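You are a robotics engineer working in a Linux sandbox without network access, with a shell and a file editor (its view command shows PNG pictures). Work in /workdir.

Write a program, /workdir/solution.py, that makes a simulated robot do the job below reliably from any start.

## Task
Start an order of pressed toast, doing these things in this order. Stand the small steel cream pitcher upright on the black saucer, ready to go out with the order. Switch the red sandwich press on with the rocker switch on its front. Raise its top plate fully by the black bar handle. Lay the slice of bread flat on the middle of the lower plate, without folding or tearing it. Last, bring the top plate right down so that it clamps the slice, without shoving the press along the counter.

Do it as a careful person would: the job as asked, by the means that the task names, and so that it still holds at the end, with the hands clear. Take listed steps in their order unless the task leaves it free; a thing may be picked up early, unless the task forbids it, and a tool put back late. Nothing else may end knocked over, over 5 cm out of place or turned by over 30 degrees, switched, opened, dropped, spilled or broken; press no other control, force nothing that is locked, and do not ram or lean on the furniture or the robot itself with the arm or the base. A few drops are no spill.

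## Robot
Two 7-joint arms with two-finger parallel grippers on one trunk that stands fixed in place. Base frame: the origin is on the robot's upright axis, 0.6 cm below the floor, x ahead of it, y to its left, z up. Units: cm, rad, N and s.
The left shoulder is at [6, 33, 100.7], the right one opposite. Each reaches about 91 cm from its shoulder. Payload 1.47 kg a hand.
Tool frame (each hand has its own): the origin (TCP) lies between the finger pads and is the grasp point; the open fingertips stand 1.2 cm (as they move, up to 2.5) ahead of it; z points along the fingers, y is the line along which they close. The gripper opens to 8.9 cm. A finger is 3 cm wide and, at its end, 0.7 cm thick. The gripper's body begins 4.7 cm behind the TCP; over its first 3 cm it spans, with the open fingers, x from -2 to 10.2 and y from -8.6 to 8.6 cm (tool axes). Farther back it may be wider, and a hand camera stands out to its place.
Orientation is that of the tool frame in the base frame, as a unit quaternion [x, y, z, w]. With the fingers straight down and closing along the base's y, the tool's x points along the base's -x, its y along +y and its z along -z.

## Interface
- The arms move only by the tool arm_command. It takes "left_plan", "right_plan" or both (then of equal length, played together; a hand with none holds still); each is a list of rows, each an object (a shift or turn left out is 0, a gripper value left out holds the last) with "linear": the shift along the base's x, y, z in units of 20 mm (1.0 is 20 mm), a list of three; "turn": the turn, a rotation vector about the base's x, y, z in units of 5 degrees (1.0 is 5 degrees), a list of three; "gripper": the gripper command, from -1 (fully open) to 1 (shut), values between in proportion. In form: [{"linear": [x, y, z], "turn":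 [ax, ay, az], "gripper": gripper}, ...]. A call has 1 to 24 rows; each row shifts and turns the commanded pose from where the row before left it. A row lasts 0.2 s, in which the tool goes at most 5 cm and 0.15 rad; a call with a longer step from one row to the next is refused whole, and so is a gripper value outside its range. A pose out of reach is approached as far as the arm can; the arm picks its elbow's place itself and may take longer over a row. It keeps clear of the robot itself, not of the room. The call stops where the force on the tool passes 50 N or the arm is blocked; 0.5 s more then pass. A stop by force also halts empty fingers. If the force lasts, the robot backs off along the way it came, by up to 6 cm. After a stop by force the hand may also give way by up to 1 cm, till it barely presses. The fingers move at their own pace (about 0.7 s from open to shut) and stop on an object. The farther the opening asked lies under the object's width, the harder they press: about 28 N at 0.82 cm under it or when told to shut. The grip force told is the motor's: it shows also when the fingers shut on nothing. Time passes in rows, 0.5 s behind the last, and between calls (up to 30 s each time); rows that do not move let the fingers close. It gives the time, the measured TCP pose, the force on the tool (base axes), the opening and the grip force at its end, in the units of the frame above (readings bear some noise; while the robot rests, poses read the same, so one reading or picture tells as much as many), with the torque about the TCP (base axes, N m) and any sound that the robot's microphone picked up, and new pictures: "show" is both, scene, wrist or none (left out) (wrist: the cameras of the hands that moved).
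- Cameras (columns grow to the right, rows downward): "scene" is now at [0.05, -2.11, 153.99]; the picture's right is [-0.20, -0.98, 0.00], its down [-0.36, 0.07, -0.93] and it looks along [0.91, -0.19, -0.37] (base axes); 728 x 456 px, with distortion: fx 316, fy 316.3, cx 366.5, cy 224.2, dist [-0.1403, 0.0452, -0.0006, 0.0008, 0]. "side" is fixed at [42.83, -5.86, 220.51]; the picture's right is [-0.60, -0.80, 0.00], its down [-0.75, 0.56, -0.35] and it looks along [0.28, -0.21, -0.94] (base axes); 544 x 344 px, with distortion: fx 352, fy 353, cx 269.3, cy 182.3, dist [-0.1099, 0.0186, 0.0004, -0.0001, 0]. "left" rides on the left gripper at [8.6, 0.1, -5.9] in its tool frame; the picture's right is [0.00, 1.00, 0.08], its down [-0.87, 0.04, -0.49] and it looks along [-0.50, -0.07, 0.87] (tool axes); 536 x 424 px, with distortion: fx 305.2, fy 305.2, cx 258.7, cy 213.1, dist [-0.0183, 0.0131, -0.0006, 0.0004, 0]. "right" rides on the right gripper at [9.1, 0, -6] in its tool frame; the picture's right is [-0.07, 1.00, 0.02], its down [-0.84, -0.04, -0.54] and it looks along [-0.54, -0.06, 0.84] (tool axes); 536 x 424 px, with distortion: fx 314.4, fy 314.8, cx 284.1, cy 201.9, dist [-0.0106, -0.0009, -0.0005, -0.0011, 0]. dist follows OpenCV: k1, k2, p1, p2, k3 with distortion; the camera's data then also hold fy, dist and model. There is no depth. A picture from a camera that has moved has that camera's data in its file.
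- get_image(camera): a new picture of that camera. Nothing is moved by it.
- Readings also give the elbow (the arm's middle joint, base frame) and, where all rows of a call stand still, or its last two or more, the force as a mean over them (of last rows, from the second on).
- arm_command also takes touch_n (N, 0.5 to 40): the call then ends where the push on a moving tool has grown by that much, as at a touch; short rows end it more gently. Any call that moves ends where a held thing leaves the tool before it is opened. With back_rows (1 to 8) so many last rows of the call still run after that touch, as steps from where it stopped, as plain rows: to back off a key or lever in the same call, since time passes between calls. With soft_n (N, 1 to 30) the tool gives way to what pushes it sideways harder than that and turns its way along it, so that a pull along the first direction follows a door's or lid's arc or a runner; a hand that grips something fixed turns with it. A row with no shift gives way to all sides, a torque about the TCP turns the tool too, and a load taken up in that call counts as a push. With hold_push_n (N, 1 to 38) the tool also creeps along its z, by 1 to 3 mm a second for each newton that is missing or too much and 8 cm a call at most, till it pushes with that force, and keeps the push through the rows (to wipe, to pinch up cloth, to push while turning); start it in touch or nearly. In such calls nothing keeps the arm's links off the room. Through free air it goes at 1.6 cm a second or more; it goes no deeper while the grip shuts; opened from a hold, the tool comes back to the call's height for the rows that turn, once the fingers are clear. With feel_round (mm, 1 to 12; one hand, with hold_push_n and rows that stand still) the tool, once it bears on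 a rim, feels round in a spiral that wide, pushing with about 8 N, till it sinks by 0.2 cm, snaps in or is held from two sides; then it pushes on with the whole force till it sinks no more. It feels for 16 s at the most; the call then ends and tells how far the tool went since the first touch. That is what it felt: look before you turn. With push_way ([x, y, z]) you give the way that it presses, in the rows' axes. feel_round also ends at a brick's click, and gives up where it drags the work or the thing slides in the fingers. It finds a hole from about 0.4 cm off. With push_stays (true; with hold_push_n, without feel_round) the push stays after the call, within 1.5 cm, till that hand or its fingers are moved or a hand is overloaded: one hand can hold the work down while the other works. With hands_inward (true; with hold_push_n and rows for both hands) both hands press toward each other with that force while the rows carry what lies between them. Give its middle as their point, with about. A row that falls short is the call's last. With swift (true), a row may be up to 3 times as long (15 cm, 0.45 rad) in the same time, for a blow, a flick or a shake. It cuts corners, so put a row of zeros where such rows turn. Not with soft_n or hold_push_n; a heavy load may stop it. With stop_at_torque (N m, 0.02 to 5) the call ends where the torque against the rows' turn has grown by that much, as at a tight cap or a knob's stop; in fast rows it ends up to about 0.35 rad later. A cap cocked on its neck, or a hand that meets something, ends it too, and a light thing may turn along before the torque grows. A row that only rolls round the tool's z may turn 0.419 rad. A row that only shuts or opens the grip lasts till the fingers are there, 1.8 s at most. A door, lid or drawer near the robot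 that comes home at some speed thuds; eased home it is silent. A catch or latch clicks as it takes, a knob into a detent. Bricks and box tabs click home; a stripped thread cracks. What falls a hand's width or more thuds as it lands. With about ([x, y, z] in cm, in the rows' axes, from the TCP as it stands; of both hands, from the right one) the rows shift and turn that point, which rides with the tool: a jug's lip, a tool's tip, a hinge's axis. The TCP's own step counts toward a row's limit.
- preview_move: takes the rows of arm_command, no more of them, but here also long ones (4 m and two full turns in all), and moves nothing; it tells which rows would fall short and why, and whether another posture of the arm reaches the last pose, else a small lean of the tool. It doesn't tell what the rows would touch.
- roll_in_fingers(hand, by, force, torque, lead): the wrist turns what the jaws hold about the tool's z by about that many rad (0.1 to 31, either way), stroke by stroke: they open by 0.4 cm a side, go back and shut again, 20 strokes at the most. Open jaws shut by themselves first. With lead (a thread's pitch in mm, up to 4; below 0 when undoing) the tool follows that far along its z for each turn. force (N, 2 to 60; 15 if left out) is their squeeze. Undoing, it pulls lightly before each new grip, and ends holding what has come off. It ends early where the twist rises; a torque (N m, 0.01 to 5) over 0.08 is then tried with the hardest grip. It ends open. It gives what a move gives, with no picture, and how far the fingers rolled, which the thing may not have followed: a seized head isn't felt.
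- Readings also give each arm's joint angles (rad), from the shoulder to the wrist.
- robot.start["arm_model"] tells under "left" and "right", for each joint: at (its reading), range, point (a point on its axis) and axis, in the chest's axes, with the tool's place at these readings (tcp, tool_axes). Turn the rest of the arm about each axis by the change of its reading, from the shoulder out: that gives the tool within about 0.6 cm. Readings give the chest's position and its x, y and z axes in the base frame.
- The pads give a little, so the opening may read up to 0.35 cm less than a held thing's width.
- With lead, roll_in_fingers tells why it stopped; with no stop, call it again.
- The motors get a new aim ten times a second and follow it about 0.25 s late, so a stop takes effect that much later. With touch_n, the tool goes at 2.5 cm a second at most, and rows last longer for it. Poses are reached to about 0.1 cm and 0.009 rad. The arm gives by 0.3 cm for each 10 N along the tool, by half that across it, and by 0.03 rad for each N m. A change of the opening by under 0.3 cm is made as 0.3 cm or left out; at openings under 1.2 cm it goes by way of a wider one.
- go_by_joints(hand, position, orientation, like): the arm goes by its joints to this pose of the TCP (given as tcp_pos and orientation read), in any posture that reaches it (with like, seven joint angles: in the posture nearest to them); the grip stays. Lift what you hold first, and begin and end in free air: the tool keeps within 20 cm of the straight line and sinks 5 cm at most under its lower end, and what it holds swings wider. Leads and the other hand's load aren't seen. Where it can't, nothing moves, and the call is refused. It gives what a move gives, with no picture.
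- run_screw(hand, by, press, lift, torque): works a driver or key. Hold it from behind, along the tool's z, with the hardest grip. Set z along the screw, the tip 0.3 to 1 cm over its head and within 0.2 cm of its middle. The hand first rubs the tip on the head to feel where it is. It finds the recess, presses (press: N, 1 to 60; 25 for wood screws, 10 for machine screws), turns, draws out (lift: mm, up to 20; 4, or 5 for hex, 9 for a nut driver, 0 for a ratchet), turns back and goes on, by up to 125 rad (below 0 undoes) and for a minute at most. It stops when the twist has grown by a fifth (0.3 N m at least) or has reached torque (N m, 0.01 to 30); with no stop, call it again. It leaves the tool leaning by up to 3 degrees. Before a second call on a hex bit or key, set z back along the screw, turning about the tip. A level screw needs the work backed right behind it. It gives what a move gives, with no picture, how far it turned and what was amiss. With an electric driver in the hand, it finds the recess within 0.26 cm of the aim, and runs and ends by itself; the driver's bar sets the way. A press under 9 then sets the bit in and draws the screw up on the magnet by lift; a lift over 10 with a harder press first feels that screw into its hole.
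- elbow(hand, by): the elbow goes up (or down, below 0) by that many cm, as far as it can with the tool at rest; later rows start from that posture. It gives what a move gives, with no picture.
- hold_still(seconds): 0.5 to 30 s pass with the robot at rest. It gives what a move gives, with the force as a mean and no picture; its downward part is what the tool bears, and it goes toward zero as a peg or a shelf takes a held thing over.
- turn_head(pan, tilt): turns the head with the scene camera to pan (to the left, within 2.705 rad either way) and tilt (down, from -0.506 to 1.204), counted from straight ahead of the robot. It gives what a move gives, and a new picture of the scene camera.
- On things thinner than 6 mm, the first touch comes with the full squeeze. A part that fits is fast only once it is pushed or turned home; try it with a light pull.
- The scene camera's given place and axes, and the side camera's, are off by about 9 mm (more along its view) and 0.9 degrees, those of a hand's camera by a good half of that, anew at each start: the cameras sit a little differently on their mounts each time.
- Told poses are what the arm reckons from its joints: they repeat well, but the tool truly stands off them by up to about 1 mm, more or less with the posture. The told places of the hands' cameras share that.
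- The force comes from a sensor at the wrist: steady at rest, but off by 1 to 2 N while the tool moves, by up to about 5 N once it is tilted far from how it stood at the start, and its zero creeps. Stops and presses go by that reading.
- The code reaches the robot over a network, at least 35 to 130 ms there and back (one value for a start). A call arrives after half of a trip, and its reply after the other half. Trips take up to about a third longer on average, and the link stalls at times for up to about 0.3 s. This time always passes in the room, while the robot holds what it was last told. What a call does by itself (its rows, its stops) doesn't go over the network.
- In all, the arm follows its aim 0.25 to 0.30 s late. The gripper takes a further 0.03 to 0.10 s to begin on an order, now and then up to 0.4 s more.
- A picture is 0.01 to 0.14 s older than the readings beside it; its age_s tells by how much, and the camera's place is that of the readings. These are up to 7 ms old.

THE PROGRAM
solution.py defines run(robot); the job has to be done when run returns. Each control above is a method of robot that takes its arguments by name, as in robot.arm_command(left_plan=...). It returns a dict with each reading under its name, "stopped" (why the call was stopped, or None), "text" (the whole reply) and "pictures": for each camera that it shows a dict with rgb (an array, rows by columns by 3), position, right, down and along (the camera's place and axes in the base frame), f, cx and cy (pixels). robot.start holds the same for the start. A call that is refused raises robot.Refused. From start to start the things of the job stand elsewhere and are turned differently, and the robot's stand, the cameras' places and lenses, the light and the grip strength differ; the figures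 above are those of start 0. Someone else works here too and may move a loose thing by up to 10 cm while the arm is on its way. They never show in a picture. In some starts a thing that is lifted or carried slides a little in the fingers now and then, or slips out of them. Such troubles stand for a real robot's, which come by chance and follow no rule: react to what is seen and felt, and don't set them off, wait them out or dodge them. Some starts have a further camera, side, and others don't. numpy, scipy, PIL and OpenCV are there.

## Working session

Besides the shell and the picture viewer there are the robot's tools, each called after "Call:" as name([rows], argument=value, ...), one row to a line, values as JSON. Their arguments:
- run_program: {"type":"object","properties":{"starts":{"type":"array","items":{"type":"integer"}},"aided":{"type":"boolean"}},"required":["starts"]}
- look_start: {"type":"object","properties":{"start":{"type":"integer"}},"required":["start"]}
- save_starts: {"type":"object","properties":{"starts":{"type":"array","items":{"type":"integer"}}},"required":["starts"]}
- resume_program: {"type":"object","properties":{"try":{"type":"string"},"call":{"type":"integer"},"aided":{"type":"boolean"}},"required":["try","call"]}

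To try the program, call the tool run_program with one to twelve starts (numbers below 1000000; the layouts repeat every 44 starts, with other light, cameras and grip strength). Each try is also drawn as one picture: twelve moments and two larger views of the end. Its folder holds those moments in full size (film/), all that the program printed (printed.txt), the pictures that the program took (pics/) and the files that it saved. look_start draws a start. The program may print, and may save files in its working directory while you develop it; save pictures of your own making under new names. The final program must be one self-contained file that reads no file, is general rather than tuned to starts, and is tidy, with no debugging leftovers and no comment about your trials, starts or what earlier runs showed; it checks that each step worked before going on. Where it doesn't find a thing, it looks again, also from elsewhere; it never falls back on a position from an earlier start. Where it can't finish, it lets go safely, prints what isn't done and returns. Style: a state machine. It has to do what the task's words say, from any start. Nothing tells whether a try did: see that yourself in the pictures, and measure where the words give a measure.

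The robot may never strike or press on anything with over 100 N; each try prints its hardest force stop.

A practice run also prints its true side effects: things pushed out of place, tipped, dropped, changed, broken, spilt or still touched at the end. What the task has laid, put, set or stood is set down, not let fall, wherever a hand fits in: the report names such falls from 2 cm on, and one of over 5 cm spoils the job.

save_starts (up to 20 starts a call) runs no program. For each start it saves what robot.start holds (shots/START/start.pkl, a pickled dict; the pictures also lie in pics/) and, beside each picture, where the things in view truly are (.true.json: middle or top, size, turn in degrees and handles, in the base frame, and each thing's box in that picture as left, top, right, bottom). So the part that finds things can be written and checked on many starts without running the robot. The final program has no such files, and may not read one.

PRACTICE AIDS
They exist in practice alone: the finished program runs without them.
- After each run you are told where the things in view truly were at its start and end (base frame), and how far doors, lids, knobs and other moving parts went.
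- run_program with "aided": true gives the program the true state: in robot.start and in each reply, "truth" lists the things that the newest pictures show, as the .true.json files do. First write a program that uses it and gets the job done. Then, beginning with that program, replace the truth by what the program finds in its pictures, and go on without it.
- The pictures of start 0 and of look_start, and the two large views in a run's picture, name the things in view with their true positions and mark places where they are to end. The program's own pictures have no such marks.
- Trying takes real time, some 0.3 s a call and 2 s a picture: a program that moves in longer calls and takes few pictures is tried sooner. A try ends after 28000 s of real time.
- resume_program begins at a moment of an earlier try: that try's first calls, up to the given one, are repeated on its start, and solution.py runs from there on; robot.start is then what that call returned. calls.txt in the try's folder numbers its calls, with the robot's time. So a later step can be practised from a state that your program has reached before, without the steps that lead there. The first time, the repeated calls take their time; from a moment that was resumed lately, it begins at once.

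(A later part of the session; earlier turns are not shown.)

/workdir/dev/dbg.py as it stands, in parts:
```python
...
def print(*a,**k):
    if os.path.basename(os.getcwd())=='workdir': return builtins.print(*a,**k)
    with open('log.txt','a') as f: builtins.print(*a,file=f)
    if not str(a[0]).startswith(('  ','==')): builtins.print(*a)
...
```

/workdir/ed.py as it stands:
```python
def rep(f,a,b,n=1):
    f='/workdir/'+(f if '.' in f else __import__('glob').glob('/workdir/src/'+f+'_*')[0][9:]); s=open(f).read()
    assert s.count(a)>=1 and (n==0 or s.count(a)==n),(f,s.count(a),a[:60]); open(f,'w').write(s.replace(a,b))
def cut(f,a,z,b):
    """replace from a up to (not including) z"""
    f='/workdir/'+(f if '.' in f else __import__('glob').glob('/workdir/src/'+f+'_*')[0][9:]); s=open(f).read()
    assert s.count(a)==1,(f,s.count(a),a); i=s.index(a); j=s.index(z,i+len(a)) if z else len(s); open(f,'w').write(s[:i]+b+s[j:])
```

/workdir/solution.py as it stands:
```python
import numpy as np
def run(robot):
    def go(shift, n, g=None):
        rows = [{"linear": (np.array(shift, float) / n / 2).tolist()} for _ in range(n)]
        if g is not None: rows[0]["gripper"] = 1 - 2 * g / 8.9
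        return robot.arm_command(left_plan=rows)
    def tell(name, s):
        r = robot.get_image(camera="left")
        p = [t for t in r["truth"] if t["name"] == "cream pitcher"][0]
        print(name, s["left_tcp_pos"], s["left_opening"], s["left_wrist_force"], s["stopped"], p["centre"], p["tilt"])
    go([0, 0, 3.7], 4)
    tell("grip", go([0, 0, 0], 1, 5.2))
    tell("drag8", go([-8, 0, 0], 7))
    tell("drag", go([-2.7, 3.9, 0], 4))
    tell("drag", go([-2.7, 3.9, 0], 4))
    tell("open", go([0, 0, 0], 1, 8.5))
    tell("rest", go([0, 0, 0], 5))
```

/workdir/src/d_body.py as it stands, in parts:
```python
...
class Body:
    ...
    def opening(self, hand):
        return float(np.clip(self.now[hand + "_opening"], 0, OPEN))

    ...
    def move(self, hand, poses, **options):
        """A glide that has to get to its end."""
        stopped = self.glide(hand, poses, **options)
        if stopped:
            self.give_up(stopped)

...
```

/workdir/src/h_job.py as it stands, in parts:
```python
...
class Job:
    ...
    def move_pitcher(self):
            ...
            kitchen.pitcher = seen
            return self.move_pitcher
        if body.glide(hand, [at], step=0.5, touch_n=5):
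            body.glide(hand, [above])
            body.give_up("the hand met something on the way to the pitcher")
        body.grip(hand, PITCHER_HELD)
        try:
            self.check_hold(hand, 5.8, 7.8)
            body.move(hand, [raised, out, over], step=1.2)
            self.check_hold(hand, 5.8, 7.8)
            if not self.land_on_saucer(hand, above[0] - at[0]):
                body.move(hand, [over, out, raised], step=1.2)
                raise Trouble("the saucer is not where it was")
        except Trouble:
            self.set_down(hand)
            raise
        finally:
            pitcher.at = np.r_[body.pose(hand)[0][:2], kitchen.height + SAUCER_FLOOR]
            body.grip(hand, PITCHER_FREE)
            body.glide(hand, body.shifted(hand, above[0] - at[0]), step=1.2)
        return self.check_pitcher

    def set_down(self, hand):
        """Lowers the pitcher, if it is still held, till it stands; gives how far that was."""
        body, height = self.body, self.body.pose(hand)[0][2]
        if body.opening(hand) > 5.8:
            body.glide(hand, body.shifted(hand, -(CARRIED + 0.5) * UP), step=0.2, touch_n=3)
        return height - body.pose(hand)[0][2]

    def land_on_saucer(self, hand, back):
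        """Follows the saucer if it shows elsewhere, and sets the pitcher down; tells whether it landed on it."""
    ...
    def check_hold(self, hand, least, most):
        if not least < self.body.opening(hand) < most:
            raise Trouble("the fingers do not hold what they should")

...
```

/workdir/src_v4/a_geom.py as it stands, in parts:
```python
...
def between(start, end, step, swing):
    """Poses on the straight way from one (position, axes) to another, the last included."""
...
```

```bash
cd /workdir && grep -n "def between" -A10 src/*.py | cut -c1-170 && cat > /tmp/e.py <<'E'
from ed import *
rep('h','''            body.move(hand, [raised, out, over], step=1.2)
            self.check_hold(hand, 5.8, 7.8)
            if not self.land_on_saucer(hand, above[0] - at[0]):
                body.move(hand, [over, out, raised], step=1.2)
''','''            self.carry_pitcher(hand, [raised, out, over])
            if not self.land_on_saucer(hand, above[0] - at[0]):
                self.carry_pitcher(hand, [over, out, raised])
''')
rep('h','''    def set_down(self, hand):
''','''    def carry_pitcher(self, hand, poses):
        """Goes in short stages, so that a pitcher that has slid down to its narrower rim is not dragged on."""
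        body, width = self.body, self.body.opening(hand)
        for pose in poses:
            for stage in between(body.aim[hand], pose, 6, 0.12):
                body.move(hand, [stage], step=1.2)
                print('   held',width,body.opening(hand)) #DBG
                self.check_hold(hand, width - 0.3, width + 0.3)

    def set_down(self, hand):
''')
E
PYTHONPATH=. python /tmp/e.py && sed -n 45,93p src/h_job.py && ./mk.sh && wc -l solution.py
```

```text
src/a_geom.py:81:def between(start, end, step, swing):
src/a_geom.py-82-    """Poses on the straight way from one (position, axes) to another, the last included."""
src/a_geom.py-83-    shift, spin = end[0] - start[0], rotvec(end[1] @ start[1].T)
src/a_geom.py-84-    n = int(max(1, np.ceil(np.linalg.norm(shift) / step), np.ceil(np.linalg.norm(spin) / swing)))
src/a_geom.py-85-    parts = np.arange(1, n + 1)[:, None] / n
src/a_geom.py-86-    return list(zip(start[0] + shift * parts, Rotation.from_rotvec(spin * parts).as_matrix() @ start[1]))
src/a_geom.py-87-
src/a_geom.py-88-
class Job:
    """The state machine. A check state looks at how a step stands, and names either the state that
    works at it or the next step's check. After the work, done or given up, the same check comes again."""

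    STEPS = ("the pitcher is not on the saucer", "the press is not switched on", "the top plate was not raised",
             "the slice is not on the lower plate", "the top plate is not down on the slice")
    PATIENCE = 10

    def __init__(self, robot):
        self.body = Body(robot)
        self.eyes = Eyes(self.body)
        self.kitchen = Kitchen()
        self.gaze = np.array(robot.start["head pan, tilt"])
        self.visits = collections.Counter()
        self.vain_looks = []
        self.done = 0

    def run(self):
        checks = {self.align: self.survey, self.feel_counter: self.align,
                  self.move_pitcher: self.check_pitcher, self.shift_press: self.check_press,
                  self.switch_on: self.check_lamp, self.check_lamp: self.check_press,
                  self.draw_press: self.check_raised, self.raise_plate: self.check_raised,
                  self.slide_to_edge: self.check_slice, self.lay_slice: self.check_slice,
                  self.centre_slice: self.check_slice, self.lower_plate: self.check_lowered}
        state = self.survey
        state = resumed(self) or state #DBG
        while state and self.visits[state] < self.PATIENCE:
            self.visits[state] += 1
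            entered(self,state) #DBG
            state = self.attempt(state, checks.get(state, state))
            if D.get('tr',0)>=7: return #DBG
        if self.body.busy:
            self.attempt(self.stand_back, None)
        if state:
            print("Not done: " + "; ".join(self.STEPS[self.done:]) + ".")
        else:
            print("Done: the pitcher is on the saucer, and the press is on and shut on the slice.")

    def attempt(self, state, otherwise):
        """Runs a state, and gives the next one. A way that fails at a second go is not liked again."""
        try:
            return state()
        except (Trouble, self.body.robot.Refused) as trouble:
            print(f"{state.__name__}: {trouble}")
            troubled() #DBG
            if self.visits[state] > 1:
                self.body.shun()
            return otherwise

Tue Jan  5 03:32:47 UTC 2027
1926 solution.py
```

Call:
run_program(starts=[529,52,164,575,577,579,587,596,603,590])

```text
start 529: the program ran to its end; ended at 275 s after 154 calls; force stops 0; side effects: none; picture: runs/079_start529/film.png
truly, at the start (base frame, cm): 
truly, at the end (base frame, cm): cream pitcher middle [60.4, 32.2, 95.9], turned 101.0 degrees; saucer middle [60.6, 30.7, 91.6], turned -6.0 degrees; sandwich press plate middle [65.7, -18.7, 100.2], turned to 1.7 degrees (shut 0.0, open 100.0); slice of bread middle [65.7, -19.0, 97.0]; bran flakes box middle [91.4, 31.5, 155.6], turned -89.0 degrees; rice puffs box middle [91.6, 21.0, 155.6], turned -89.0 degrees; bran flakes box middle [91.2, 42.0, 155.6], turned -89.0 degrees; rice puffs box middle [91.8, 10.5, 155.6], turned -89.0 degrees
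truly, parts that move: sandwich press switch turns from -7 (shut) to 7 (open) degrees: -7 at the start, -7 to 7 on the way, 7 at the end; sandwich press plate turns from 0 (shut) to 100 (open) degrees: -0 at the start, -0 to 100 on the way, 1.7 at the end; sugar pourer lid turns from 0 (shut) to 100 (open) degrees: -0 at the start, -0 to -0 on the way, -0 at the end; grape bin lid turns from 0 (shut) to 85 (open) degrees: 11.2 at the start, 11.2 to 11.2 on the way, 11.2 at the end; berry bin lid turns from 0 (shut) to 85 (open) degrees: -0 at the start, -0 to -0 on the way, -0 at the end; sugar pourer lid turns from 0 (shut) to 100 (open) degrees: -0 at the start, -0 to -0 on the way, -0 at the end; oat ring knob turns from 0 (shut) to 300 (open) degrees: 0 at the start, 0 to 0 on the way, 0 at the end; soup drawer slides from 0 (shut) to 340 (open) mm: 45.4 at the start, 45.4 to 45.4 on the way, 45.4 at the end
Done: the pitcher is on the saucer, and the press is on and shut on the slice.

start 52: the program ran to its end; ended at 279 s after 146 calls; force stops 0; side effects: none; picture: runs/079_start52/film.png
truly, at the start (base frame, cm): cream pitcher middle [67.6, -44.4, 96.6], turned 58.0 degrees; saucer middle [71.8, -19.0, 93.2], turned 41.0 degrees; sandwich press plate middle [43.7, -56.4, 101.4], turned to -0.0 degrees (shut 0.0, open 100.0); slice of bread middle [53.7, -32.0, 92.8]
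truly, at the end (base frame, cm): cream pitcher middle [72.7, -17.5, 97.5], turned 59.0 degrees; saucer middle [71.8, -19.0, 93.2], turned 41.0 degrees; sandwich press plate middle [43.8, -56.4, 101.8], turned to 1.8 degrees (shut 0.0, open 100.0); slice of bread middle [43.5, -56.1, 98.6]
truly, parts that move: sandwich press plate turns from 0 (shut) to 100 (open) degrees: -0 at the start, -0 to 100 on the way, 1.8 at the end; oat ring knob turns from 0 (shut) to 300 (open) degrees: 0 at the start, 0 to 0 on the way, 0 at the end; sandwich press switch turns from -7 (shut) to 7 (open) degrees: -7 at the start, -7 to 7 on the way, 7 at the end; soup drawer slides from 0 (shut) to 340 (open) mm: 0 at the start, 0 to 0 on the way, 0 at the end; soup kettle heat dial turns from 210 (shut) to 0 (open) degrees: 210 at the start, 210 to 210 on the way, 210 at the end; waffle drawer slides from 0 (shut) to 340 (open) mm: 25.9 at the start, 25.9 to 25.9 on the way, 25.9 at the end; cereal drawer slides from 0 (shut) to 340 (open) mm: 59.6 at the start, 59.6 to 59.6 on the way, 59.6 at the end; corn flake knob turns from 0 (shut) to 300 (open) degrees: 0 at the start, 0 to 0 on the way, 0 at the end
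Done: the pitcher is on the saucer, and the press is on and shut on the slice.

start 164: the program ran to its end; ended at 292 s after 151 calls; force stops 0; side effects: none; picture: runs/079_start164/film.png
truly, at the start (base frame, cm): cream pitcher middle [76.4, 8.3, 95.1], turned 100.0 degrees; saucer middle [65.2, 32.0, 91.7], turned -99.0 degrees; sandwich press switch middle [61.3, -30.3, 93.4], turned to -7.0 degrees (shut -7.0, open 7.0); sandwich press plate middle [68.9, -16.4, 99.9], turned to -0.0 degrees (shut 0.0, open 100.0); slice of bread middle [62.9, 13.6, 91.2]; sugar pourer middle [29.4, -70.5, 140.6], turned 144.0 degrees; sugar pourer middle [37.9, -70.5, 140.6], turned -174.0 degrees; bowl middle [60.2, -47.5, 93.0], turned 164.0 degrees; sugar pourer middle [46.8, -70.8, 140.6], turned -155.0 degrees; sugar pourer lid middle [37.9, -70.4, 146.6], turned to -0.0 degrees (shut 0.0, open 100.0)
truly, at the end (base frame, cm): cream pitcher middle [65.0, 33.8, 96.0], turned 97.0 degrees; saucer middle [65.2, 32.0, 91.7], turned -99.0 degrees; sandwich press plate middle [69.0, -16.4, 100.3], turned to 1.6 degrees (shut 0.0, open 100.0); slice of bread middle [68.7, -16.8, 97.0]
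truly, parts that move: sandwich press switch turns from -7 (shut) to 7 (open) degrees: -7 at the start, -7 to 7 on the way, 7 at the end; sandwich press plate turns from 0 (shut) to 100 (open) degrees: -0 at the start, -0 to 100 on the way, 1.6 at the end; sugar pourer lid turns from 0 (shut) to 100 (open) degrees: -0 at the start, -0 to -0 on the way, -0 at the end; soup kettle heat dial turns from 210 (shut) to 0 (open) degrees: 210 at the start, 210 to 210 on the way, 210 at the end; soup drawer slides from 0 (shut) to 340 (open) mm: 0 at the start, 0 to 0 on the way, 0 at the end; waffle drawer slides from 0 (shut) to 340 (open) mm: 0 at the start, 0 to 0 on the way, 0 at the end; oat ring knob turns from 0 (shut) to 300 (open) degrees: 0 at the start, 0 to 0 on the way, 0 at the end; cereal drawer slides from 0 (shut) to 340 (open) mm: 0 at the start, 0 to 0 on the way, 0 at the end
Done: the pitcher is on the saucer, and the press is on and shut on the slice.

start 575: the program ran to its end; ended at 282 s after 152 calls; force stops 0; side effects: none; picture: runs/079_start575/film.png
truly, at the start (base frame, cm): cream pitcher middle [73.7, 6.5, 95.8], turned 91.0 degrees; saucer middle [57.2, 27.3, 92.4], turned 5.0 degrees; sandwich press plate middle [65.4, -20.5, 100.6], turned to -0.0 degrees (shut 0.0, open 100.0); slice of bread middle [57.6, 4.3, 92.0]; batter cup middle [61.9, 44.2, 96.8], turned -165.0 degrees; bowl middle [57.0, -53.5, 93.7], turned -154.0 degrees
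truly, at the end (base frame, cm): cream pitcher middle [57.2, 29.1, 96.7], turned 92.0 degrees; saucer middle [57.2, 27.3, 92.4], turned 5.0 degrees; sandwich press plate middle [65.5, -20.5, 101.0], turned to 1.8 degrees (shut 0.0, open 100.0); slice of bread middle [65.9, -20.6, 97.8]; bran flakes box middle [90.0, 27.7, 156.1], turned -88.0 degrees; bran flakes box middle [89.7, 38.2, 156.1], turned -88.0 degrees; rice puffs box middle [90.4, 17.2, 156.1], turned -88.0 degrees
truly, parts that move: sandwich press plate turns from 0 (shut) to 100 (open) degrees: -0 at the start, -0 to 100 on the way, 1.8 at the end; oat ring knob turns from 0 (shut) to 300 (open) degrees: 0 at the start, 0 to 0 on the way, 0 at the end; sandwich press switch turns from -7 (shut) to 7 (open) degrees: -7 at the start, -7 to 7 on the way, 7 at the end; soup kettle heat dial turns from 210 (shut) to 0 (open) degrees: 210 at the start, 210 to 210 on the way, 210 at the end; soup drawer slides from 0 (shut) to 340 (open) mm: 0 at the start, 0 to 0 on the way, 0 at the end; corn flake knob turns from 0 (shut) to 300 (open) degrees: 0 at the start, 0 to 0 on the way, 0 at the end; cereal drawer slides from 0 (shut) to 340 (open) mm: 0 at the start, 0 to 0 on the way, 0 at the end
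Done: the pitcher is on the saucer, and the press is on and shut on the slice.

start 577: the program ran to its end; ended at 266 s after 147 calls; force stops 0; side effects: none; picture: runs/079_start577/film.png
truly, at the start (base frame, cm): cream pitcher middle [67.7, -39.3, 95.4], turned 65.0 degrees; saucer middle [71.9, -14.1, 92.0], turned -139.0 degrees; sandwich press plate middle [45.5, -54.1, 100.2], turned to -0.0 degrees (shut 0.0, open 100.0); slice of bread middle [53.7, -26.0, 91.6]
truly, at the end (base frame, cm): cream pitcher middle [73.0, -12.8, 96.3], turned 65.0 degrees; saucer middle [71.9, -14.1, 92.0], turned -139.0 degrees; sandwich press switch middle [29.8, -56.6, 93.7], turned to 7.0 degrees (shut -7.0, open 7.0); sandwich press plate middle [45.5, -54.2, 100.6], turned to 1.8 degrees (shut 0.0, open 100.0); slice of bread middle [45.6, -54.0, 97.4]
truly, parts that move: sandwich press plate turns from 0 (shut) to 100 (open) degrees: -0 at the start, -0 to 100 on the way, 1.8 at the end; sandwich press switch turns from -7 (shut) to 7 (open) degrees: -7 at the start, -7 to 7 on the way, 7 at the end; soup kettle heat dial turns from 210 (shut) to 0 (open) degrees: 210 at the start, 210 to 210 on the way, 210 at the end; soup drawer slides from 0 (shut) to 340 (open) mm: 62.9 at the start, 62.9 to 62.9 on the way, 62.9 at the end; waffle drawer slides from 0 (shut) to 340 (open) mm: 0 at the start, 0 to 0 on the way, 0 at the end; oat ring knob turns from 0 (shut) to 300 (open) degrees: 0 at the start, 0 to 0 on the way, 0 at the end; corn flake knob turns from 0 (shut) to 300 (open) degrees: 0 at the start, 0 to 0 on the way, 0 at the end; cereal drawer slides from 0 (shut) to 340 (open) mm: 0 at the start, 0 to 0 on the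 way, 0 at the end
Done: the pitcher is on the saucer, and the press is on and shut on the slice.

start 579: the program ran to its end; ended at 297 s after 151 calls; force stops 0; side effects: none; picture: runs/079_start579/film.png
truly, at the start (base frame, cm): cream pitcher middle [73.3, 15.1, 96.7], turned 74.0 degrees; saucer middle [56.0, 35.9, 93.3], turned -176.0 degrees; sandwich press switch middle [52.4, -24.0, 95.0], turned to -7.0 degrees (shut -7.0, open 7.0); sandwich press plate middle [61.5, -11.1, 101.5], turned to -0.0 degrees (shut 0.0, open 100.0); slice of bread middle [52.8, 16.7, 92.9]; sugar pourer middle [32.9, -55.8, 142.9], turned -159.0 degrees; sugar pourer middle [24.0, -54.8, 142.9], turned -178.0 degrees; grape bin lid middle [26.7, -63.3, 120.8], turned to 15.6 degrees (shut 0.0, open 85.0); grape jelly portion middle [26.9, -61.6, 112.2], turned -2.0 degrees; sugar pourer middle [15.5, -54.1, 142.9], turned 140.0 degrees; berry bin lid middle [15.5, -62.2, 120.3], turned to 11.6 degrees (shut 0.0, open 85.0); bowl middle [52.9, -42.4, 94.6], turned 104.0 degrees; sugar pourer middle [6.4, -53.3, 142.9], turned 169.0 degrees; oat ring knob middle [72.0, -37.2, 118.8], turned to 0.0 degrees (shut 0.0, open 300.0); orange bin lid middle [4.4, -61.0, 118.8], turned to -0.0 degrees (shut 0.0, open 85.0); orange marmalade portion middle [4.5, -59.6, 112.2], turned 176.0 degrees
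truly, at the end (base frame, cm): cream pitcher middle [56.4, 37.2, 97.6], turned 73.0 degrees; saucer middle [56.0, 35.9, 93.3], turned -176.0 degrees; sandwich press plate middle [61.6, -11.1, 102.0], turned to 1.8 degrees (shut 0.0, open 100.0); slice of bread middle [61.4, -10.9, 98.7]; oat ring knob middle [72.0, -37.2, 118.8], turned to 0.0 degrees (shut 0.0, open 300.0); sugar pourer middle [32.9, -55.8, 142.9], turned -159.0 degrees; corn flake knob middle [70.2, -57.1, 118.8], turned to 0.0 degrees (shut 0.0, open 300.0); oat ring hopper lid middle [83.6, -38.2, 154.0], turned 85.0 degrees; sugar pourer middle [24.0, -54.8, 142.9], turned -178.0 degrees; corn flake hopper lid middle [81.8, -58.2, 154.0], turned 85.0 degrees; grape bin lid middle [26.7, -63.3, 120.8], turned to 15.6 degrees (shut 0.0, open 85.0); sugar pourer middle [15.5, -54.1, 142.9], turned 140.0 degrees; bowl middle [52.9, -42.4, 94.6], turned 104.0 degrees
truly, parts that move: sandwich press switch turns from -7 (shut) to 7 (open) degrees: -7 at the start, -7 to 7 on the way, 7 at the end; sandwich press plate turns from 0 (shut) to 100 (open) degrees: -0 at the start, -0 to 100 on the way, 1.8 at the end; grape bin lid turns from 0 (shut) to 85 (open) degrees: 15.6 at the start, 15.6 to 15.6 on the way, 15.6 at the end; berry bin lid turns from 0 (shut) to 85 (open) degrees: 11.6 at the start, 11.6 to 11.6 on the way, 11.6 at the end; oat ring knob turns from 0 (shut) to 300 (open) degrees: 0 at the start, 0 to 0 on the way, 0 at the end; orange bin lid turns from 0 (shut) to 85 (open) degrees: -0 at the start, -0 to -0 on the way, -0 at the end; corn flake knob turns from 0 (shut) to 300 (open) degrees: 0 at the start, 0 to 0 on the way, 0 at the end; soup drawer slides from 0 (shut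) to 340 (open) mm: 67.6 at the start, 67.6 to 67.6 on the way, 67.6 at the end
Done: the pitcher is on the saucer, and the press is on and shut on the slice.

start 587: the program ran to its end; ended at 286 s after 154 calls; force stops 0; side effects: none; picture: runs/079_start587/film.png
truly, at the start (base frame, cm): cream pitcher middle [59.3, -47.7, 94.9], turned 49.0 degrees; saucer middle [61.3, -28.9, 91.5], turned -50.0 degrees; sandwich press switch middle [22.5, -63.6, 93.2], turned to -7.0 degrees (shut -7.0, open 7.0); sandwich press plate middle [38.1, -60.7, 99.7], turned to -0.0 degrees (shut 0.0, open 100.0); slice of bread middle [51.1, -39.0, 91.1]
truly, at the end (base frame, cm): cream pitcher middle [61.9, -27.6, 95.8], turned 49.0 degrees; saucer middle [61.3, -28.9, 91.5], turned -50.0 degrees; sandwich press plate middle [38.1, -60.7, 100.2], turned to 1.8 degrees (shut 0.0, open 100.0); slice of bread middle [37.7, -60.4, 96.9]
truly, parts that move: sandwich press switch turns from -7 (shut) to 7 (open) degrees: -7 at the start, -7 to 7 on the way, 7 at the end; sandwich press plate turns from 0 (shut) to 100 (open) degrees: -0 at the start, -0 to 100 on the way, 1.8 at the end; oat ring knob turns from 0 (shut) to 300 (open) degrees: 0 at the start, 0 to 0 on the way, 0 at the end; soup kettle heat dial turns from 210 (shut) to 0 (open) degrees: 210 at the start, 210 to 210 on the way, 210 at the end; soup drawer slides from 0 (shut) to 340 (open) mm: 0 at the start, 0 to 0 on the way, 0 at the end; corn flake knob turns from 0 (shut) to 300 (open) degrees: 0 at the start, 0 to 0 on the way, 0 at the end; grape bin lid turns from 0 (shut) to 85 (open) degrees: -0 at the start, -0 to -0 on the way, -0 at the end; cereal drawer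 slides from 0 (shut) to 340 (open) mm: 0 at the start, 0 to 0 on the way, 0 at the end
Done: the pitcher is on the saucer, and the press is on and shut on the slice.

start 596: the program ran to its end; ended at 270 s after 146 calls; force stops 0; side effects: none; picture: runs/079_start596/film.png
truly, at the start (base frame, cm): cream pitcher middle [72.2, -41.4, 96.7], turned 49.0 degrees; saucer middle [79.0, -18.4, 93.3], turned 49.0 degrees; sandwich press switch middle [33.8, -57.4, 95.0], turned to -7.0 degrees (shut -7.0, open 7.0); sandwich press plate middle [49.1, -53.4, 101.5], turned to -0.0 degrees (shut 0.0, open 100.0); slice of bread middle [55.8, -27.9, 92.9]; sandwich press middle [51.1, -54.5, 95.6], turned -119.0 degrees; bowl middle [23.1, -64.8, 94.6], turned 132.0 degrees
truly, at the end (base frame, cm): cream pitcher middle [80.3, -17.3, 97.6], turned 53.0 degrees; saucer middle [79.0, -18.4, 93.3], turned 49.0 degrees; sandwich press switch middle [33.8, -57.4, 95.0], turned to 7.0 degrees (shut -7.0, open 7.0); sandwich press plate middle [49.2, -53.4, 102.0], turned to 1.8 degrees (shut 0.0, open 100.0); slice of bread middle [49.2, -53.4, 98.7]
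truly, parts that move: sandwich press switch turns from -7 (shut) to 7 (open) degrees: -7 at the start, -7 to 7 on the way, 7 at the end; sandwich press plate turns from 0 (shut) to 100 (open) degrees: -0 at the start, -0 to 100 on the way, 1.8 at the end; soup drawer slides from 0 (shut) to 340 (open) mm: 0 at the start, 0 to 0 on the way, 0 at the end; soup kettle heat dial turns from 210 (shut) to 0 (open) degrees: 210 at the start, 210 to 210 on the way, 210 at the end; waffle drawer slides from 0 (shut) to 340 (open) mm: 40.2 at the start, 40.2 to 40.2 on the way, 40.2 at the end; oat ring knob turns from 0 (shut) to 300 (open) degrees: 0 at the start, 0 to 0 on the way, 0 at the end; corn flake knob turns from 0 (shut) to 300 (open) degrees: 0 at the start, 0 to 0 on the way, 0 at the end; cereal drawer slides from 0 (shut) to 340 (open) mm: 0 at the start, 0 to 0 on the way, 0 at the end
Done: the pitcher is on the saucer, and the press is on and shut on the slice.

start 603: the program ran to its end; ended at 294 s after 163 calls; force stops 0; side effects: none; picture: runs/079_start603/film.png
truly, at the start (base frame, cm): cream pitcher middle [71.0, 14.4, 95.5], turned 99.0 degrees; saucer middle [51.3, 32.0, 92.0], turned 99.0 degrees; sandwich press switch middle [49.7, -22.7, 93.7], turned to -7.0 degrees (shut -7.0, open 7.0); sandwich press plate middle [60.2, -10.9, 100.3], turned to -0.0 degrees (shut 0.0, open 100.0); slice of bread middle [50.0, 13.4, 91.6]; sugar pourer middle [32.5, -56.6, 141.1], turned -158.0 degrees; sugar pourer middle [23.6, -55.8, 141.1], turned -177.0 degrees; grape bin lid middle [26.5, -64.0, 117.5], turned to -0.0 degrees (shut 0.0, open 85.0); sugar pourer middle [15.1, -55.4, 141.1], turned 141.0 degrees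; sugar pourer lid middle [32.5, -56.6, 147.1], turned to -0.0 degrees (shut 0.0, open 100.0); bowl middle [47.3, -39.6, 93.3], turned 127.0 degrees; berry bin lid middle [15.3, -63.3, 117.5], turned to -0.0 degrees (shut 0.0, open 85.0); sugar pourer middle [6.0, -54.7, 141.1], turned 171.0 degrees; oat ring knob middle [71.3, -37.3, 117.5], turned to 0.0 degrees (shut 0.0, open 300.0); orange bin lid middle [4.1, -62.5, 117.5], turned to -0.0 degrees (shut 0.0, open 85.0); orange marmalade portion middle [4.2, -61.0, 110.9], turned -3.0 degrees
truly, at the end (base frame, cm): cream pitcher middle [51.2, 33.7, 96.4], turned 99.0 degrees; saucer middle [51.3, 32.0, 92.0], turned 99.0 degrees; sandwich press plate middle [60.3, -10.9, 100.8], turned to 2.0 degrees (shut 0.0, open 100.0); slice of bread middle [60.4, -10.8, 97.4]; oat ring knob middle [71.3, -37.3, 117.5], turned to 0.0 degrees (shut 0.0, open 300.0); sugar pourer middle [32.5, -56.6, 141.1], turned -158.0 degrees; sugar pourer lid middle [32.5, -56.6, 147.1], turned to -0.0 degrees (shut 0.0, open 100.0); oat ring hopper lid middle [82.8, -38.1, 152.8], turned 86.0 degrees; corn flake knob middle [69.9, -57.3, 117.5], turned to 0.0 degrees (shut 0.0, open 300.0); sugar pourer middle [23.6, -55.8, 141.1], turned -177.0 degrees; rice puffs box middle [89.7, 25.6, 156.5], turned -94.0 degrees; rice puffs box middle [89.0, 15.1, 156.5], turned -94.0 degrees; bran flakes box middle [90.5, 36.0, 156.5], turned -94.0 degrees; sugar pourer middle [15.1, -55.4, 141.1], turned 141.0 degrees; soup kettle lid middle [83.5, 33.8, 123.5], turned -88.0 degrees; oatmeal box middle [88.3, 4.6, 156.5], turned -94.0 degrees
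truly, parts that move: sandwich press switch turns from -7 (shut) to 7 (open) degrees: -7 at the start, -7 to 7 on the way, 7 at the end; sandwich press plate turns from 0 (shut) to 100 (open) degrees: -0 at the start, -0 to 100 on the way, 2 at the end; grape bin lid turns from 0 (shut) to 85 (open) degrees: -0 at the start, -0 to -0 on the way, -0 at the end; sugar pourer lid turns from 0 (shut) to 100 (open) degrees: -0 at the start, -0 to -0 on the way, -0 at the end; berry bin lid turns from 0 (shut) to 85 (open) degrees: -0 at the start, -0 to -0 on the way, -0 at the end; oat ring knob turns from 0 (shut) to 300 (open) degrees: 0 at the start, 0 to 0 on the way, 0 at the end; orange bin lid turns from 0 (shut) to 85 (open) degrees: -0 at the start, -0 to -0 on the way, -0 at the end; corn flake knob turns from 0 (shut) to 300 (open) degrees: 0 at the start, 0 to 0 on the way, 0 at the end
Done: the pitcher is on the saucer, and the press is on and shut on the slice.

start 590: the program ran to its end; ended at 283 s after 144 calls; force stops 0; side effects: none; picture: runs/079_start590/film.png
truly, at the start (base frame, cm): cream pitcher middle [61.8, -50.0, 95.0], turned 57.0 degrees; saucer middle [65.3, -29.7, 91.6], turned -147.0 degrees; sandwich press switch middle [21.9, -63.6, 93.3], turned to -7.0 degrees (shut -7.0, open 7.0); sandwich press plate middle [37.6, -61.0, 99.8], turned to -0.0 degrees (shut 0.0, open 100.0); slice of bread middle [52.6, -41.9, 91.1]
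truly, at the end (base frame, cm): cream pitcher middle [66.1, -28.6, 95.9], turned 64.0 degrees; saucer middle [65.3, -29.7, 91.6], turned -147.0 degrees; sandwich press switch middle [21.9, -63.6, 93.2], turned to 7.0 degrees (shut -7.0, open 7.0); sandwich press plate middle [37.6, -61.0, 100.2], turned to 1.8 degrees (shut 0.0, open 100.0); slice of bread middle [37.5, -61.5, 96.9]; oatmeal box middle [64.9, -71.9, 156.1], turned -138.0 degrees; oatmeal box middle [57.2, -79.0, 156.1], turned -138.0 degrees
truly, parts that move: sandwich press switch turns from -7 (shut) to 7 (open) degrees: -7 at the start, -7 to 7 on the way, 7 at the end; sandwich press plate turns from 0 (shut) to 100 (open) degrees: -0 at the start, -0 to 100 on the way, 1.8 at the end; oat ring knob turns from 0 (shut) to 300 (open) degrees: 0 at the start, 0 to 0 on the way, 0 at the end; soup drawer slides from 0 (shut) to 340 (open) mm: 0 at the start, 0 to 0 on the way, 0 at the end; soup kettle heat dial turns from 210 (shut) to 0 (open) degrees: 210 at the start, 210 to 210 on the way, 210 at the end; corn flake knob turns from 0 (shut) to 300 (open) degrees: 0 at the start, 0 to 0 on the way, 0 at the end; cereal drawer slides from 0 (shut) to 340 (open) mm: 0 at the start, 0 to 0 on the way, 0 at the end; sugar pourer lid turns from 0 (shut) to 100 (open) degrees: -0 at the start, -0 to -0 on the way, -0 at the end
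Done: the pitcher is on the saucer, and the press is on and shut on the slice.
```

```bash
cd /workdir && for d in runs/079_*; do echo -n "$d "; grep " held " $d/log.txt | awk '{printf "%s/%s ", $(NF-1), $NF}'; grep sunk $d/log.txt | tr '\n' ' '; echo; done; sed -n 1,12p src/h_job.py; awk '/def check_press/,/def switch_on/' src/h_job.py; awk '/def check_raised/,/def check_slice/' src/h_job.py
```

```text
runs/079_start164 6.76/6.76 6.76/6.76 6.76/6.76 6.76/6.76 6.76/6.64 6.76/6.64 6.76/6.64    sunk -0.65 
runs/079_start52 7.0/7.0 7.0/7.0 7.0/7.0 7.0/7.0 7.0/7.0 7.0/7.0 7.0/7.0 7.0/7.0    sunk 0.04 
runs/079_start529 6.75/6.75 6.75/6.75 6.75/6.75 6.75/6.75 6.75/6.75 6.75/6.75 6.75/6.75    sunk -0.05 
runs/079_start575 6.88/6.88 6.88/6.88 6.88/6.88 6.88/6.88 6.88/6.88 6.88/6.88 6.88/6.88    sunk -0.02 
runs/079_start577 6.79/6.79 6.79/6.76 6.79/6.76 6.79/6.76 6.79/6.76 6.79/6.76 6.79/6.76    sunk -0.11 
runs/079_start579 6.88/6.88 6.88/6.88 6.88/6.88 6.88/6.88 6.88/6.88 6.88/6.88 6.88/6.88 6.88/6.88    sunk -0.09 
runs/079_start587 7.2/7.2 7.2/7.2 7.2/7.2 7.2/7.2 7.2/7.2 7.2/7.2    sunk -0.02 
runs/079_start590 6.88/6.7 6.88/6.7 6.88/6.62 6.88/6.62 6.88/6.62 6.88/6.62    sunk -1.07 
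runs/079_start596 6.77/6.55 6.77/6.55 6.77/6.55 6.77/6.55 6.77/6.55 6.77/6.55 6.77/6.55 6.77/6.55    sunk -0.36 
runs/079_start603 7.04/7.04 7.04/7.04 7.04/7.04 7.04/7.04 7.04/7.04 7.04/7.04 7.04/7.04 7.04/7.04    sunk 0.01 
# ---------------------------------------------------------------- the job

HAND_CAMERA = np.array([8.8, 0.0, -6.0])
SHUT_TIPS = np.array([(x, y, lead(0) - 0.1) for x in (-1.4, 1.4) for y in (-0.6, 0.6)])
PITCHER_FREE, PITCHER_HELD, CARRIED = 8.5, 5.2, SAUCER_HEIGHT + 2.1
BAR_FREE, BAR_CAGED, BAR_HELD = 4.2, 2.7, 1.8
BREAD_PUSHED, BREAD_FREE, BREAD_HELD, BREAD_LOOSE = 4.5, 4.0, 0.92, 2.2
SAUCER_SEEN, PITCHER_SEEN, SLICE_SEEN = 0.35, 0.42, 0.72
HELD_ABOVE, STRETCHED_ABOVE = 60.0, 92.0
BAR_SIDES, BAR_REACH = (0, -6.5, 6.5), 92.0
OVERHANG, GIVE_IN_PULL = 3.7, 0.55

    def check_press(self):
        """Measures the press and the bowl beside it; the top plate needs room to rise past the dispenser."""
        kitchen = self.kitchen
        kitchen.press = self.measure_press()
        kitchen.bowl = kitchen.bowl or self.find_bowl(self.look_at(kitchen.press.world((-24, -30, 4)), 32))
        print('   headroom',kitchen.headroom().round(1),'overreach',self.overreach(0).round(1)) #DBG
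        if kitchen.headroom() < 2.5 and self.visits[self.shift_press] < 3:
            kitchen.counter.at = find_tray(self.look_at(kitchen.counter.world((38, 8, 0)), 40), kitchen.counter)
            print('   headroom',kitchen.headroom().round(1),'knob',kitchen.counter.local(D['T'].get('oat ring knob',{}).get('pivot',UP))) #DBG
            if kitchen.headroom() < 0.1:
                return self.shift_press
        return self.switch_on

    def shift_press(self):
        """Where the top plate would strike the dispenser, the press's back is first eased aside by the little
        that frees it. Under that load the hand lags behind its aim, so it goes by its readings."""
        body, press = self.body, self.kitchen.press
        left, far = press.axes[:, 1], min(0.4 - self.kitchen.headroom(), 2.5) / 1.2
        hand, (away, near, _) = self.reach_to_push(RIGHT_FLANK, press.yaw + 90)
        try:
            body.move(hand, [near], step=0.5, touch_n=5)
            self.touch(hand, left, 2.2)
            touched = body.pose(hand)[0]
            while (body.pose(hand)[0] - touched) @ left < far:
                if np.linalg.norm(body.force(hand)) > 30:
                    raise Trouble("the press does not give")
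                body.move(hand, body.shifted(hand, 0.2 * left), lag=3.5)
                print('   ease',far,(body.pose(hand)[0]-touched)@press.axes,body.force(hand)@press.axes) #DBG
        finally:
            body.glide(hand, [near, away], step=1.5)
        return self.check_press

    def switch_on(self):
    def check_raised(self):
        """Looks at the top plate, which has to lean on its stop with the bar still within reach."""
        kitchen = self.kitchen
        self.see_plate()
        kitchen.press = self.measure_press()
        print('   headroom',kitchen.headroom().round(1),'overreach',self.overreach(0).round(1)) #DBG
        if not kitchen.raised and self.overreach(0) > 0.25 and self.visits[self.draw_press] < 2:
            return self.draw_press
        if kitchen.raised < FULLY_RAISED:
            return self.raise_plate
        self.done = 3
        return self.check_slice

    def raised_bar(self):
        return self.kitchen.press.world(swung(BAR + xyz(0, BAR_SIDES, 0), FULLY_RAISED))

    def overreach(self, nearer):
        """By how much the raised bar would be beyond both hands' reach, were the press that much nearer."""
        bar = self.raised_bar() - nearer * self.kitchen.press.axes[:, 0]
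        return min(np.linalg.norm(bar - arm.shoulder, axis=1).min() for arm in self.body.arms.values()) - BAR_REACH

    def draw_press(self):
        """Where the bar could not be fetched down again, the press is first drawn nearer by what is lacking."""
        body, nearer = self.body, min(np.arange(0.3, 3.1, 0.1), key=lambda nearer: abs(self.overreach(nearer)))
        pull = -(nearer + GIVE_IN_PULL) * self.kitchen.press.axes[:, 0]
        with self.holding_bar(0, sides=(0,)) as (hand, _):
            body.move(hand, body.shifted(hand, pull), step=0.2, touch_n=30)
            print('   drawn',nearer,body.force(hand)) #DBG
        return self.check_raised

    def bar_ways(self, end, sides=BAR_SIDES):
        """Ways to take the bar and to bring the top plate to that angle, and their stages."""
        solids, angles, ways = self.kitchen.solids, np.linspace(self.kitchen.raised, end, 5), []
        easy = itertools.product(sides, (20, 35, 50), (-15, 0, 10, 25, 40), (90, -90),
                                 (0, -15, 15, -35, 35), (0.5, 1.4))
        stretched = itertools.product(sides, (20,), (-15, -8, -2), (90, -90), range(-48, 49, 6), (1.9, 2.3))
        for style in itertools.chain(easy, stretched):
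            side, low, high, _, skew, short = style
            grasp = functools.partial(by_bar, self.kitchen.press, *style)
            poses = [grasp(angle) for angle in angles]
            before, after = [(position - 6 * axes[:, 2], axes) for position, axes in (poses[0], poses[-1])]
            ways.append(((low - high + abs(skew) + 3 * abs(side)) / 100 + 2 * short, [before, *poses, after], grasp))
        return ways, ([(BAR_FREE, solids(), ()), (BAR_FREE, solids(), ("bar",))]
                      + [(BAR_CAGED, solids(max(a, b)), ("bar",)) for a, b in zip(angles, angles[1:])]
                      + [(BAR_FREE, solids(end), ("bar",))])

    @contextlib.contextmanager
    def holding_bar(self, end, sides=BAR_SIDES):
        """Takes the bar in a grasp that can bring the top plate to that angle; afterwards lets go and draws back."""
        body = self.body
        hand, poses, grasp = body.choose(*self.bar_ways(end, sides))
        try:
            body.move(hand, poses[1:2], step=0.5, touch_n=6)
            body.grip(hand, BAR_HELD)
            self.check_hold(hand, 1.95, 2.7)
            yield hand, grasp
        finally:
            body.grip(hand, BAR_FREE)
            body.glide(hand, body.shifted(hand, -6 * body.aim[hand][1][:, 2]), step=1.2)

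    def bar_angle(self, hand, grasp):
        return min(np.arange(0, 100.5, 0.5), key=lambda angle: np.linalg.norm(grasp(angle)[0] - self.body.aim[hand][0]))

    def swing(self, hand, grasp, end):
        """Low down the plate's weight keeps the bar on the lower finger, and the grip is loose; higher up the
        bar is held, and pressed lightly toward the hinge so that the press stays on its feet."""
        body = self.body
        now = self.bar_angle(hand, grasp)
        stops = np.unique(np.clip((0, HELD_ABOVE, STRETCHED_ABOVE, FULLY_RAISED), *sorted((now, end))))
        stops = stops if now < end else stops[::-1]
        for a, b in zip(stops, stops[1:]):
            body.grip(hand, BAR_HELD if max(a, b) > HELD_ABOVE else BAR_CAGED)
            push = {}
            if HELD_ABOVE < max(a, b) <= STRETCHED_ABOVE:
                self.check_hold(hand, 1.95, 2.7)
                push = {"hold_push_n": 1.5, "push_way": [0, 0, -1]}
            body.move(hand, map(grasp, np.linspace(a, b, int(abs(b - a) / 2.5) + 2)[1:]), **push)
            peek(self,hand,'arc'); print('   arc',a,b,D['T'].get('sandwich press plate',{}).get('now'),body.force(hand)@self.kitchen.press.axes,body.aim[hand][0]-grasp(b)[0]) #DBG

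    def swing_plate(self, end):
        """Swings the top plate to that angle. Should that fail where the plate would fall,
        it is eased down before letting go."""
        with self.holding_bar(end) as (hand, grasp):
            try:
                self.swing(hand, grasp, end)
            except Trouble:
                now = self.bar_angle(hand, grasp)
                if min(now, end) < BALANCED + 8:
                    self.body.grip(hand, BAR_CAGED)
                    self.body.glide(hand, map(grasp, np.linspace(now, RESTING, int(now / 2.5) + 2)), touch_n=15)
                raise
        self.kitchen.raised = FULLY_RAISED * (end > BALANCED)

    def raise_plate(self):
        """Past its balance the plate leans back onto its stop, should the arm not reach all the way with ease."""
        self.swing_plate(min(98, 96 - 2 * self.overreach(0)))
        return self.check_raised

    def check_slice(self):
```

```bash
cd /workdir && head -c 1500 runs/079_start603/log.txt; echo; for f in runs/0[4-7]*/log.txt; do n=${f#*start}; n=${n%/*}; c=$(grep -c "shift_press" $f); d=$(grep -c "draw_press" $f); if [ $c -gt 0 -o $d -gt 0 ]; then echo "L$((n%44)) ${f:5:3}_$n shift $c draw $d"; fi; done | sort | tr '\n' ';'
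```

```text
== survey call 0 t 0.0 real 0
   found press <[72.79 -9.72 90.48] 4.3> 0.57  
   found counter <[ 39.8  -24.75  90.48] -4.1> 0.98  
   merit 0.44887195987006845
   found kettle <[82.17 34.05 90.48] 184.9> 0.00  
   found bowl <[ 45.69 -39.57  90.48] 0.0> 0.94  
   rest left 0.49 20.9 20.3 [ 0.51 -0.48 -0.29  1.61  0.    0.69  0.  ]
   rest right 2.64 8.0 5.1 [-0.55 -0.59  0.41  1.92  0.    0.7   0.  ]
== align call 6 t 13.9 real 23
   found press <[72.91 -9.94 90.4 ] 4.5> 0.57  
   found counter <[ 39.92 -25.04  90.4 ] -4.1> 0.99  
   merit 0.44951176472274423
   found kettle <[82.25 33.88 90.4 ] 185.9> 0.00  
   found bowl <[ 45.81 -39.91  90.4 ] 0.0> 0.96  
   chose left 0.21 [(0, 70)] [-0.64 -0.49  1.36  1.66 -0.    1.02  0.77]
   fingers left [-0.21  0.2   0.53] 0.86
   found press <[74.32 -9.8  90.85] 4.3> 0.73  
   found bowl <[ 47.22 -39.86  90.4 ] -0.0> 0.64  
   found kettle <[83.83 33.98 90.85] 185.7> 0.00  
   found bowl <[ 47.1  -39.67  90.85] 0.0> 0.96  
== feel_counter call 10 t 21.9 real 38
   chose left 4.08 [(36, 0, 50)] [-0.94 -0.09  0.15  2.16 -2.32 -0.76  0.18]
   stopped: stopped in row 9 (left hand): TOUCH [array([0.3, 1.9, 0.1])]
   stopped: stopped in row 17 (left hand): TOUCH [array([-0.2,  1.7, -0.3])]
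   felt 90.97676104387288 0.1230103434330232 [-0.49 76.66 -0.88]
== check_pitcher call 22 t 44.6 real 83
   chose left 0.29 [(0, 70)] [ 0.23 -0.67  0.02  2.37 -0.15  0.73  0.25]
   fingers left [-0.23  0.19  0.62] 0.76
   found saucer <[51.44 32.16 90.
L0 048_88 shift 0 draw 1;L0 055_308 shift 0 draw 1;L1 072_485 shift 1 draw 0;L13 046_189 shift 1 draw 0;L13 055_321 shift 1 draw 0;L13 060_365 shift 1 draw 0;L16 049_236 shift 0 draw 1;L16 054_236 shift 0 draw 1;L20 054_240 shift 2 draw 2;L20 060_372 shift 2 draw 1;L22 072_506 shift 2 draw 0;L27 046_159 shift 1 draw 0;L27 055_335 shift 1 draw 0;L27 060_335 shift 1 draw 0;L27 060_379 shift 1 draw 0;L27 065_467 shift 1 draw 0;L33 048_77 shift 0 draw 2;L33 060_341 shift 0 draw 1;L6 047_138 shift 1 draw 0;L6 048_182 shift 1 draw 0;L6 049_182 shift 1 draw 0;L6 060_182 shift 1 draw 0;L6 060_358 shift 1 draw 0;L6 061_182 shift 1 draw 0;L6 061_358 shift 1 draw 0;L6 062_358 shift 1 draw 0;L6 065_446 shift 2 draw 0;
```

```bash
cd /workdir && cat > /tmp/e.py <<'E'
from ed import *
rep('h','self.check_hold(hand, width - 0.3, width + 0.3)','self.check_hold(hand, width - 0.5, width + 0.5)')
E
PYTHONPATH=. python /tmp/e.py && cat fin.sh && ./fin.sh; cp solution.py final_v3.py; md5sum solution.py; wc solution.py; grep -n -i "DBG\|truth\|open(\|pickle\|start [0-9]\|trial\|layout\|imwrite\|\.save" solution.py; grep -n "print(" solution.py; sed -n 1,30p solution.py; diff final_v2.py solution.py
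```

```text
#!/bin/bash
cd /workdir; for f in src/*.py; do grep -v '#DBG$' $f | sed -e :a -e '/^\n*$/{$d;N;ba' -e '}'; echo; echo; done | sed -e :a -e '/^\n*$/{$d;N;ba' -e '}' > ${1:-solution.py}; python3 -m py_compile ${1:-solution.py}; wc -l ${1:-solution.py}
1813 solution.py
b5da29fa9c68293539354dc02719a0a5  solution.py
 1813 11341 95160 solution.py
1117:            print("Not done: " + "; ".join(self.STEPS[self.done:]) + ".")
1119:            print("Done: the pitcher is on the saucer, and the press is on and shut on the slice.")
1126:            print(f"{state.__name__}: {trouble}")
1778:                print("lay_slice:", stopped or "the slice is not felt between the fingers")
"""Starts an order of pressed toast.

A state machine stands the cream pitcher on the saucer, switches the sandwich
press on, raises its top plate, lays the slice of bread on the lower plate and
brings the top plate down. Where the top plate would strike the cereal dispenser
or end out of reach, the press is first eased aside or drawn nearer by the little
that is lacking.

Things are found with the head camera, measured with the hand cameras and by
touch, and every move is first tried on a model of the arms and of what stands
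around them. Lengths are in cm and forces in N; angles of tools and things are
in degrees, those of joints in rad.
"""
import collections
import contextlib
import functools
import itertools

import cv2
import numpy as np
from scipy import ndimage
from scipy.spatial.transform import Rotation

# ---------------------------------------------------------------- geometry

UP = np.array([0.0, 0.0, 1.0])
HANDS = ("left", "right")
OPEN = 8.89


1390,1391c1390
<             body.move(hand, [raised, out, over], step=1.2)
<             self.check_hold(hand, 5.8, 7.8)
---
>             self.carry_pitcher(hand, [raised, out, over])
1393c1392
<                 body.move(hand, [over, out, raised], step=1.2)
---
>                 self.carry_pitcher(hand, [over, out, raised])
1402a1402,1409
> 
>     def carry_pitcher(self, hand, poses):
>         """Goes in short stages, so that a pitcher that has slid down to its narrower rim is not dragged on."""
>         body, width = self.body, self.body.opening(hand)
>         for pose in poses:
>             for stage in between(body.aim[hand], pose, 6, 0.12):
>                 body.move(hand, [stage], step=1.2)
>                 self.check_hold(hand, width - 0.5, width + 0.5)
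```

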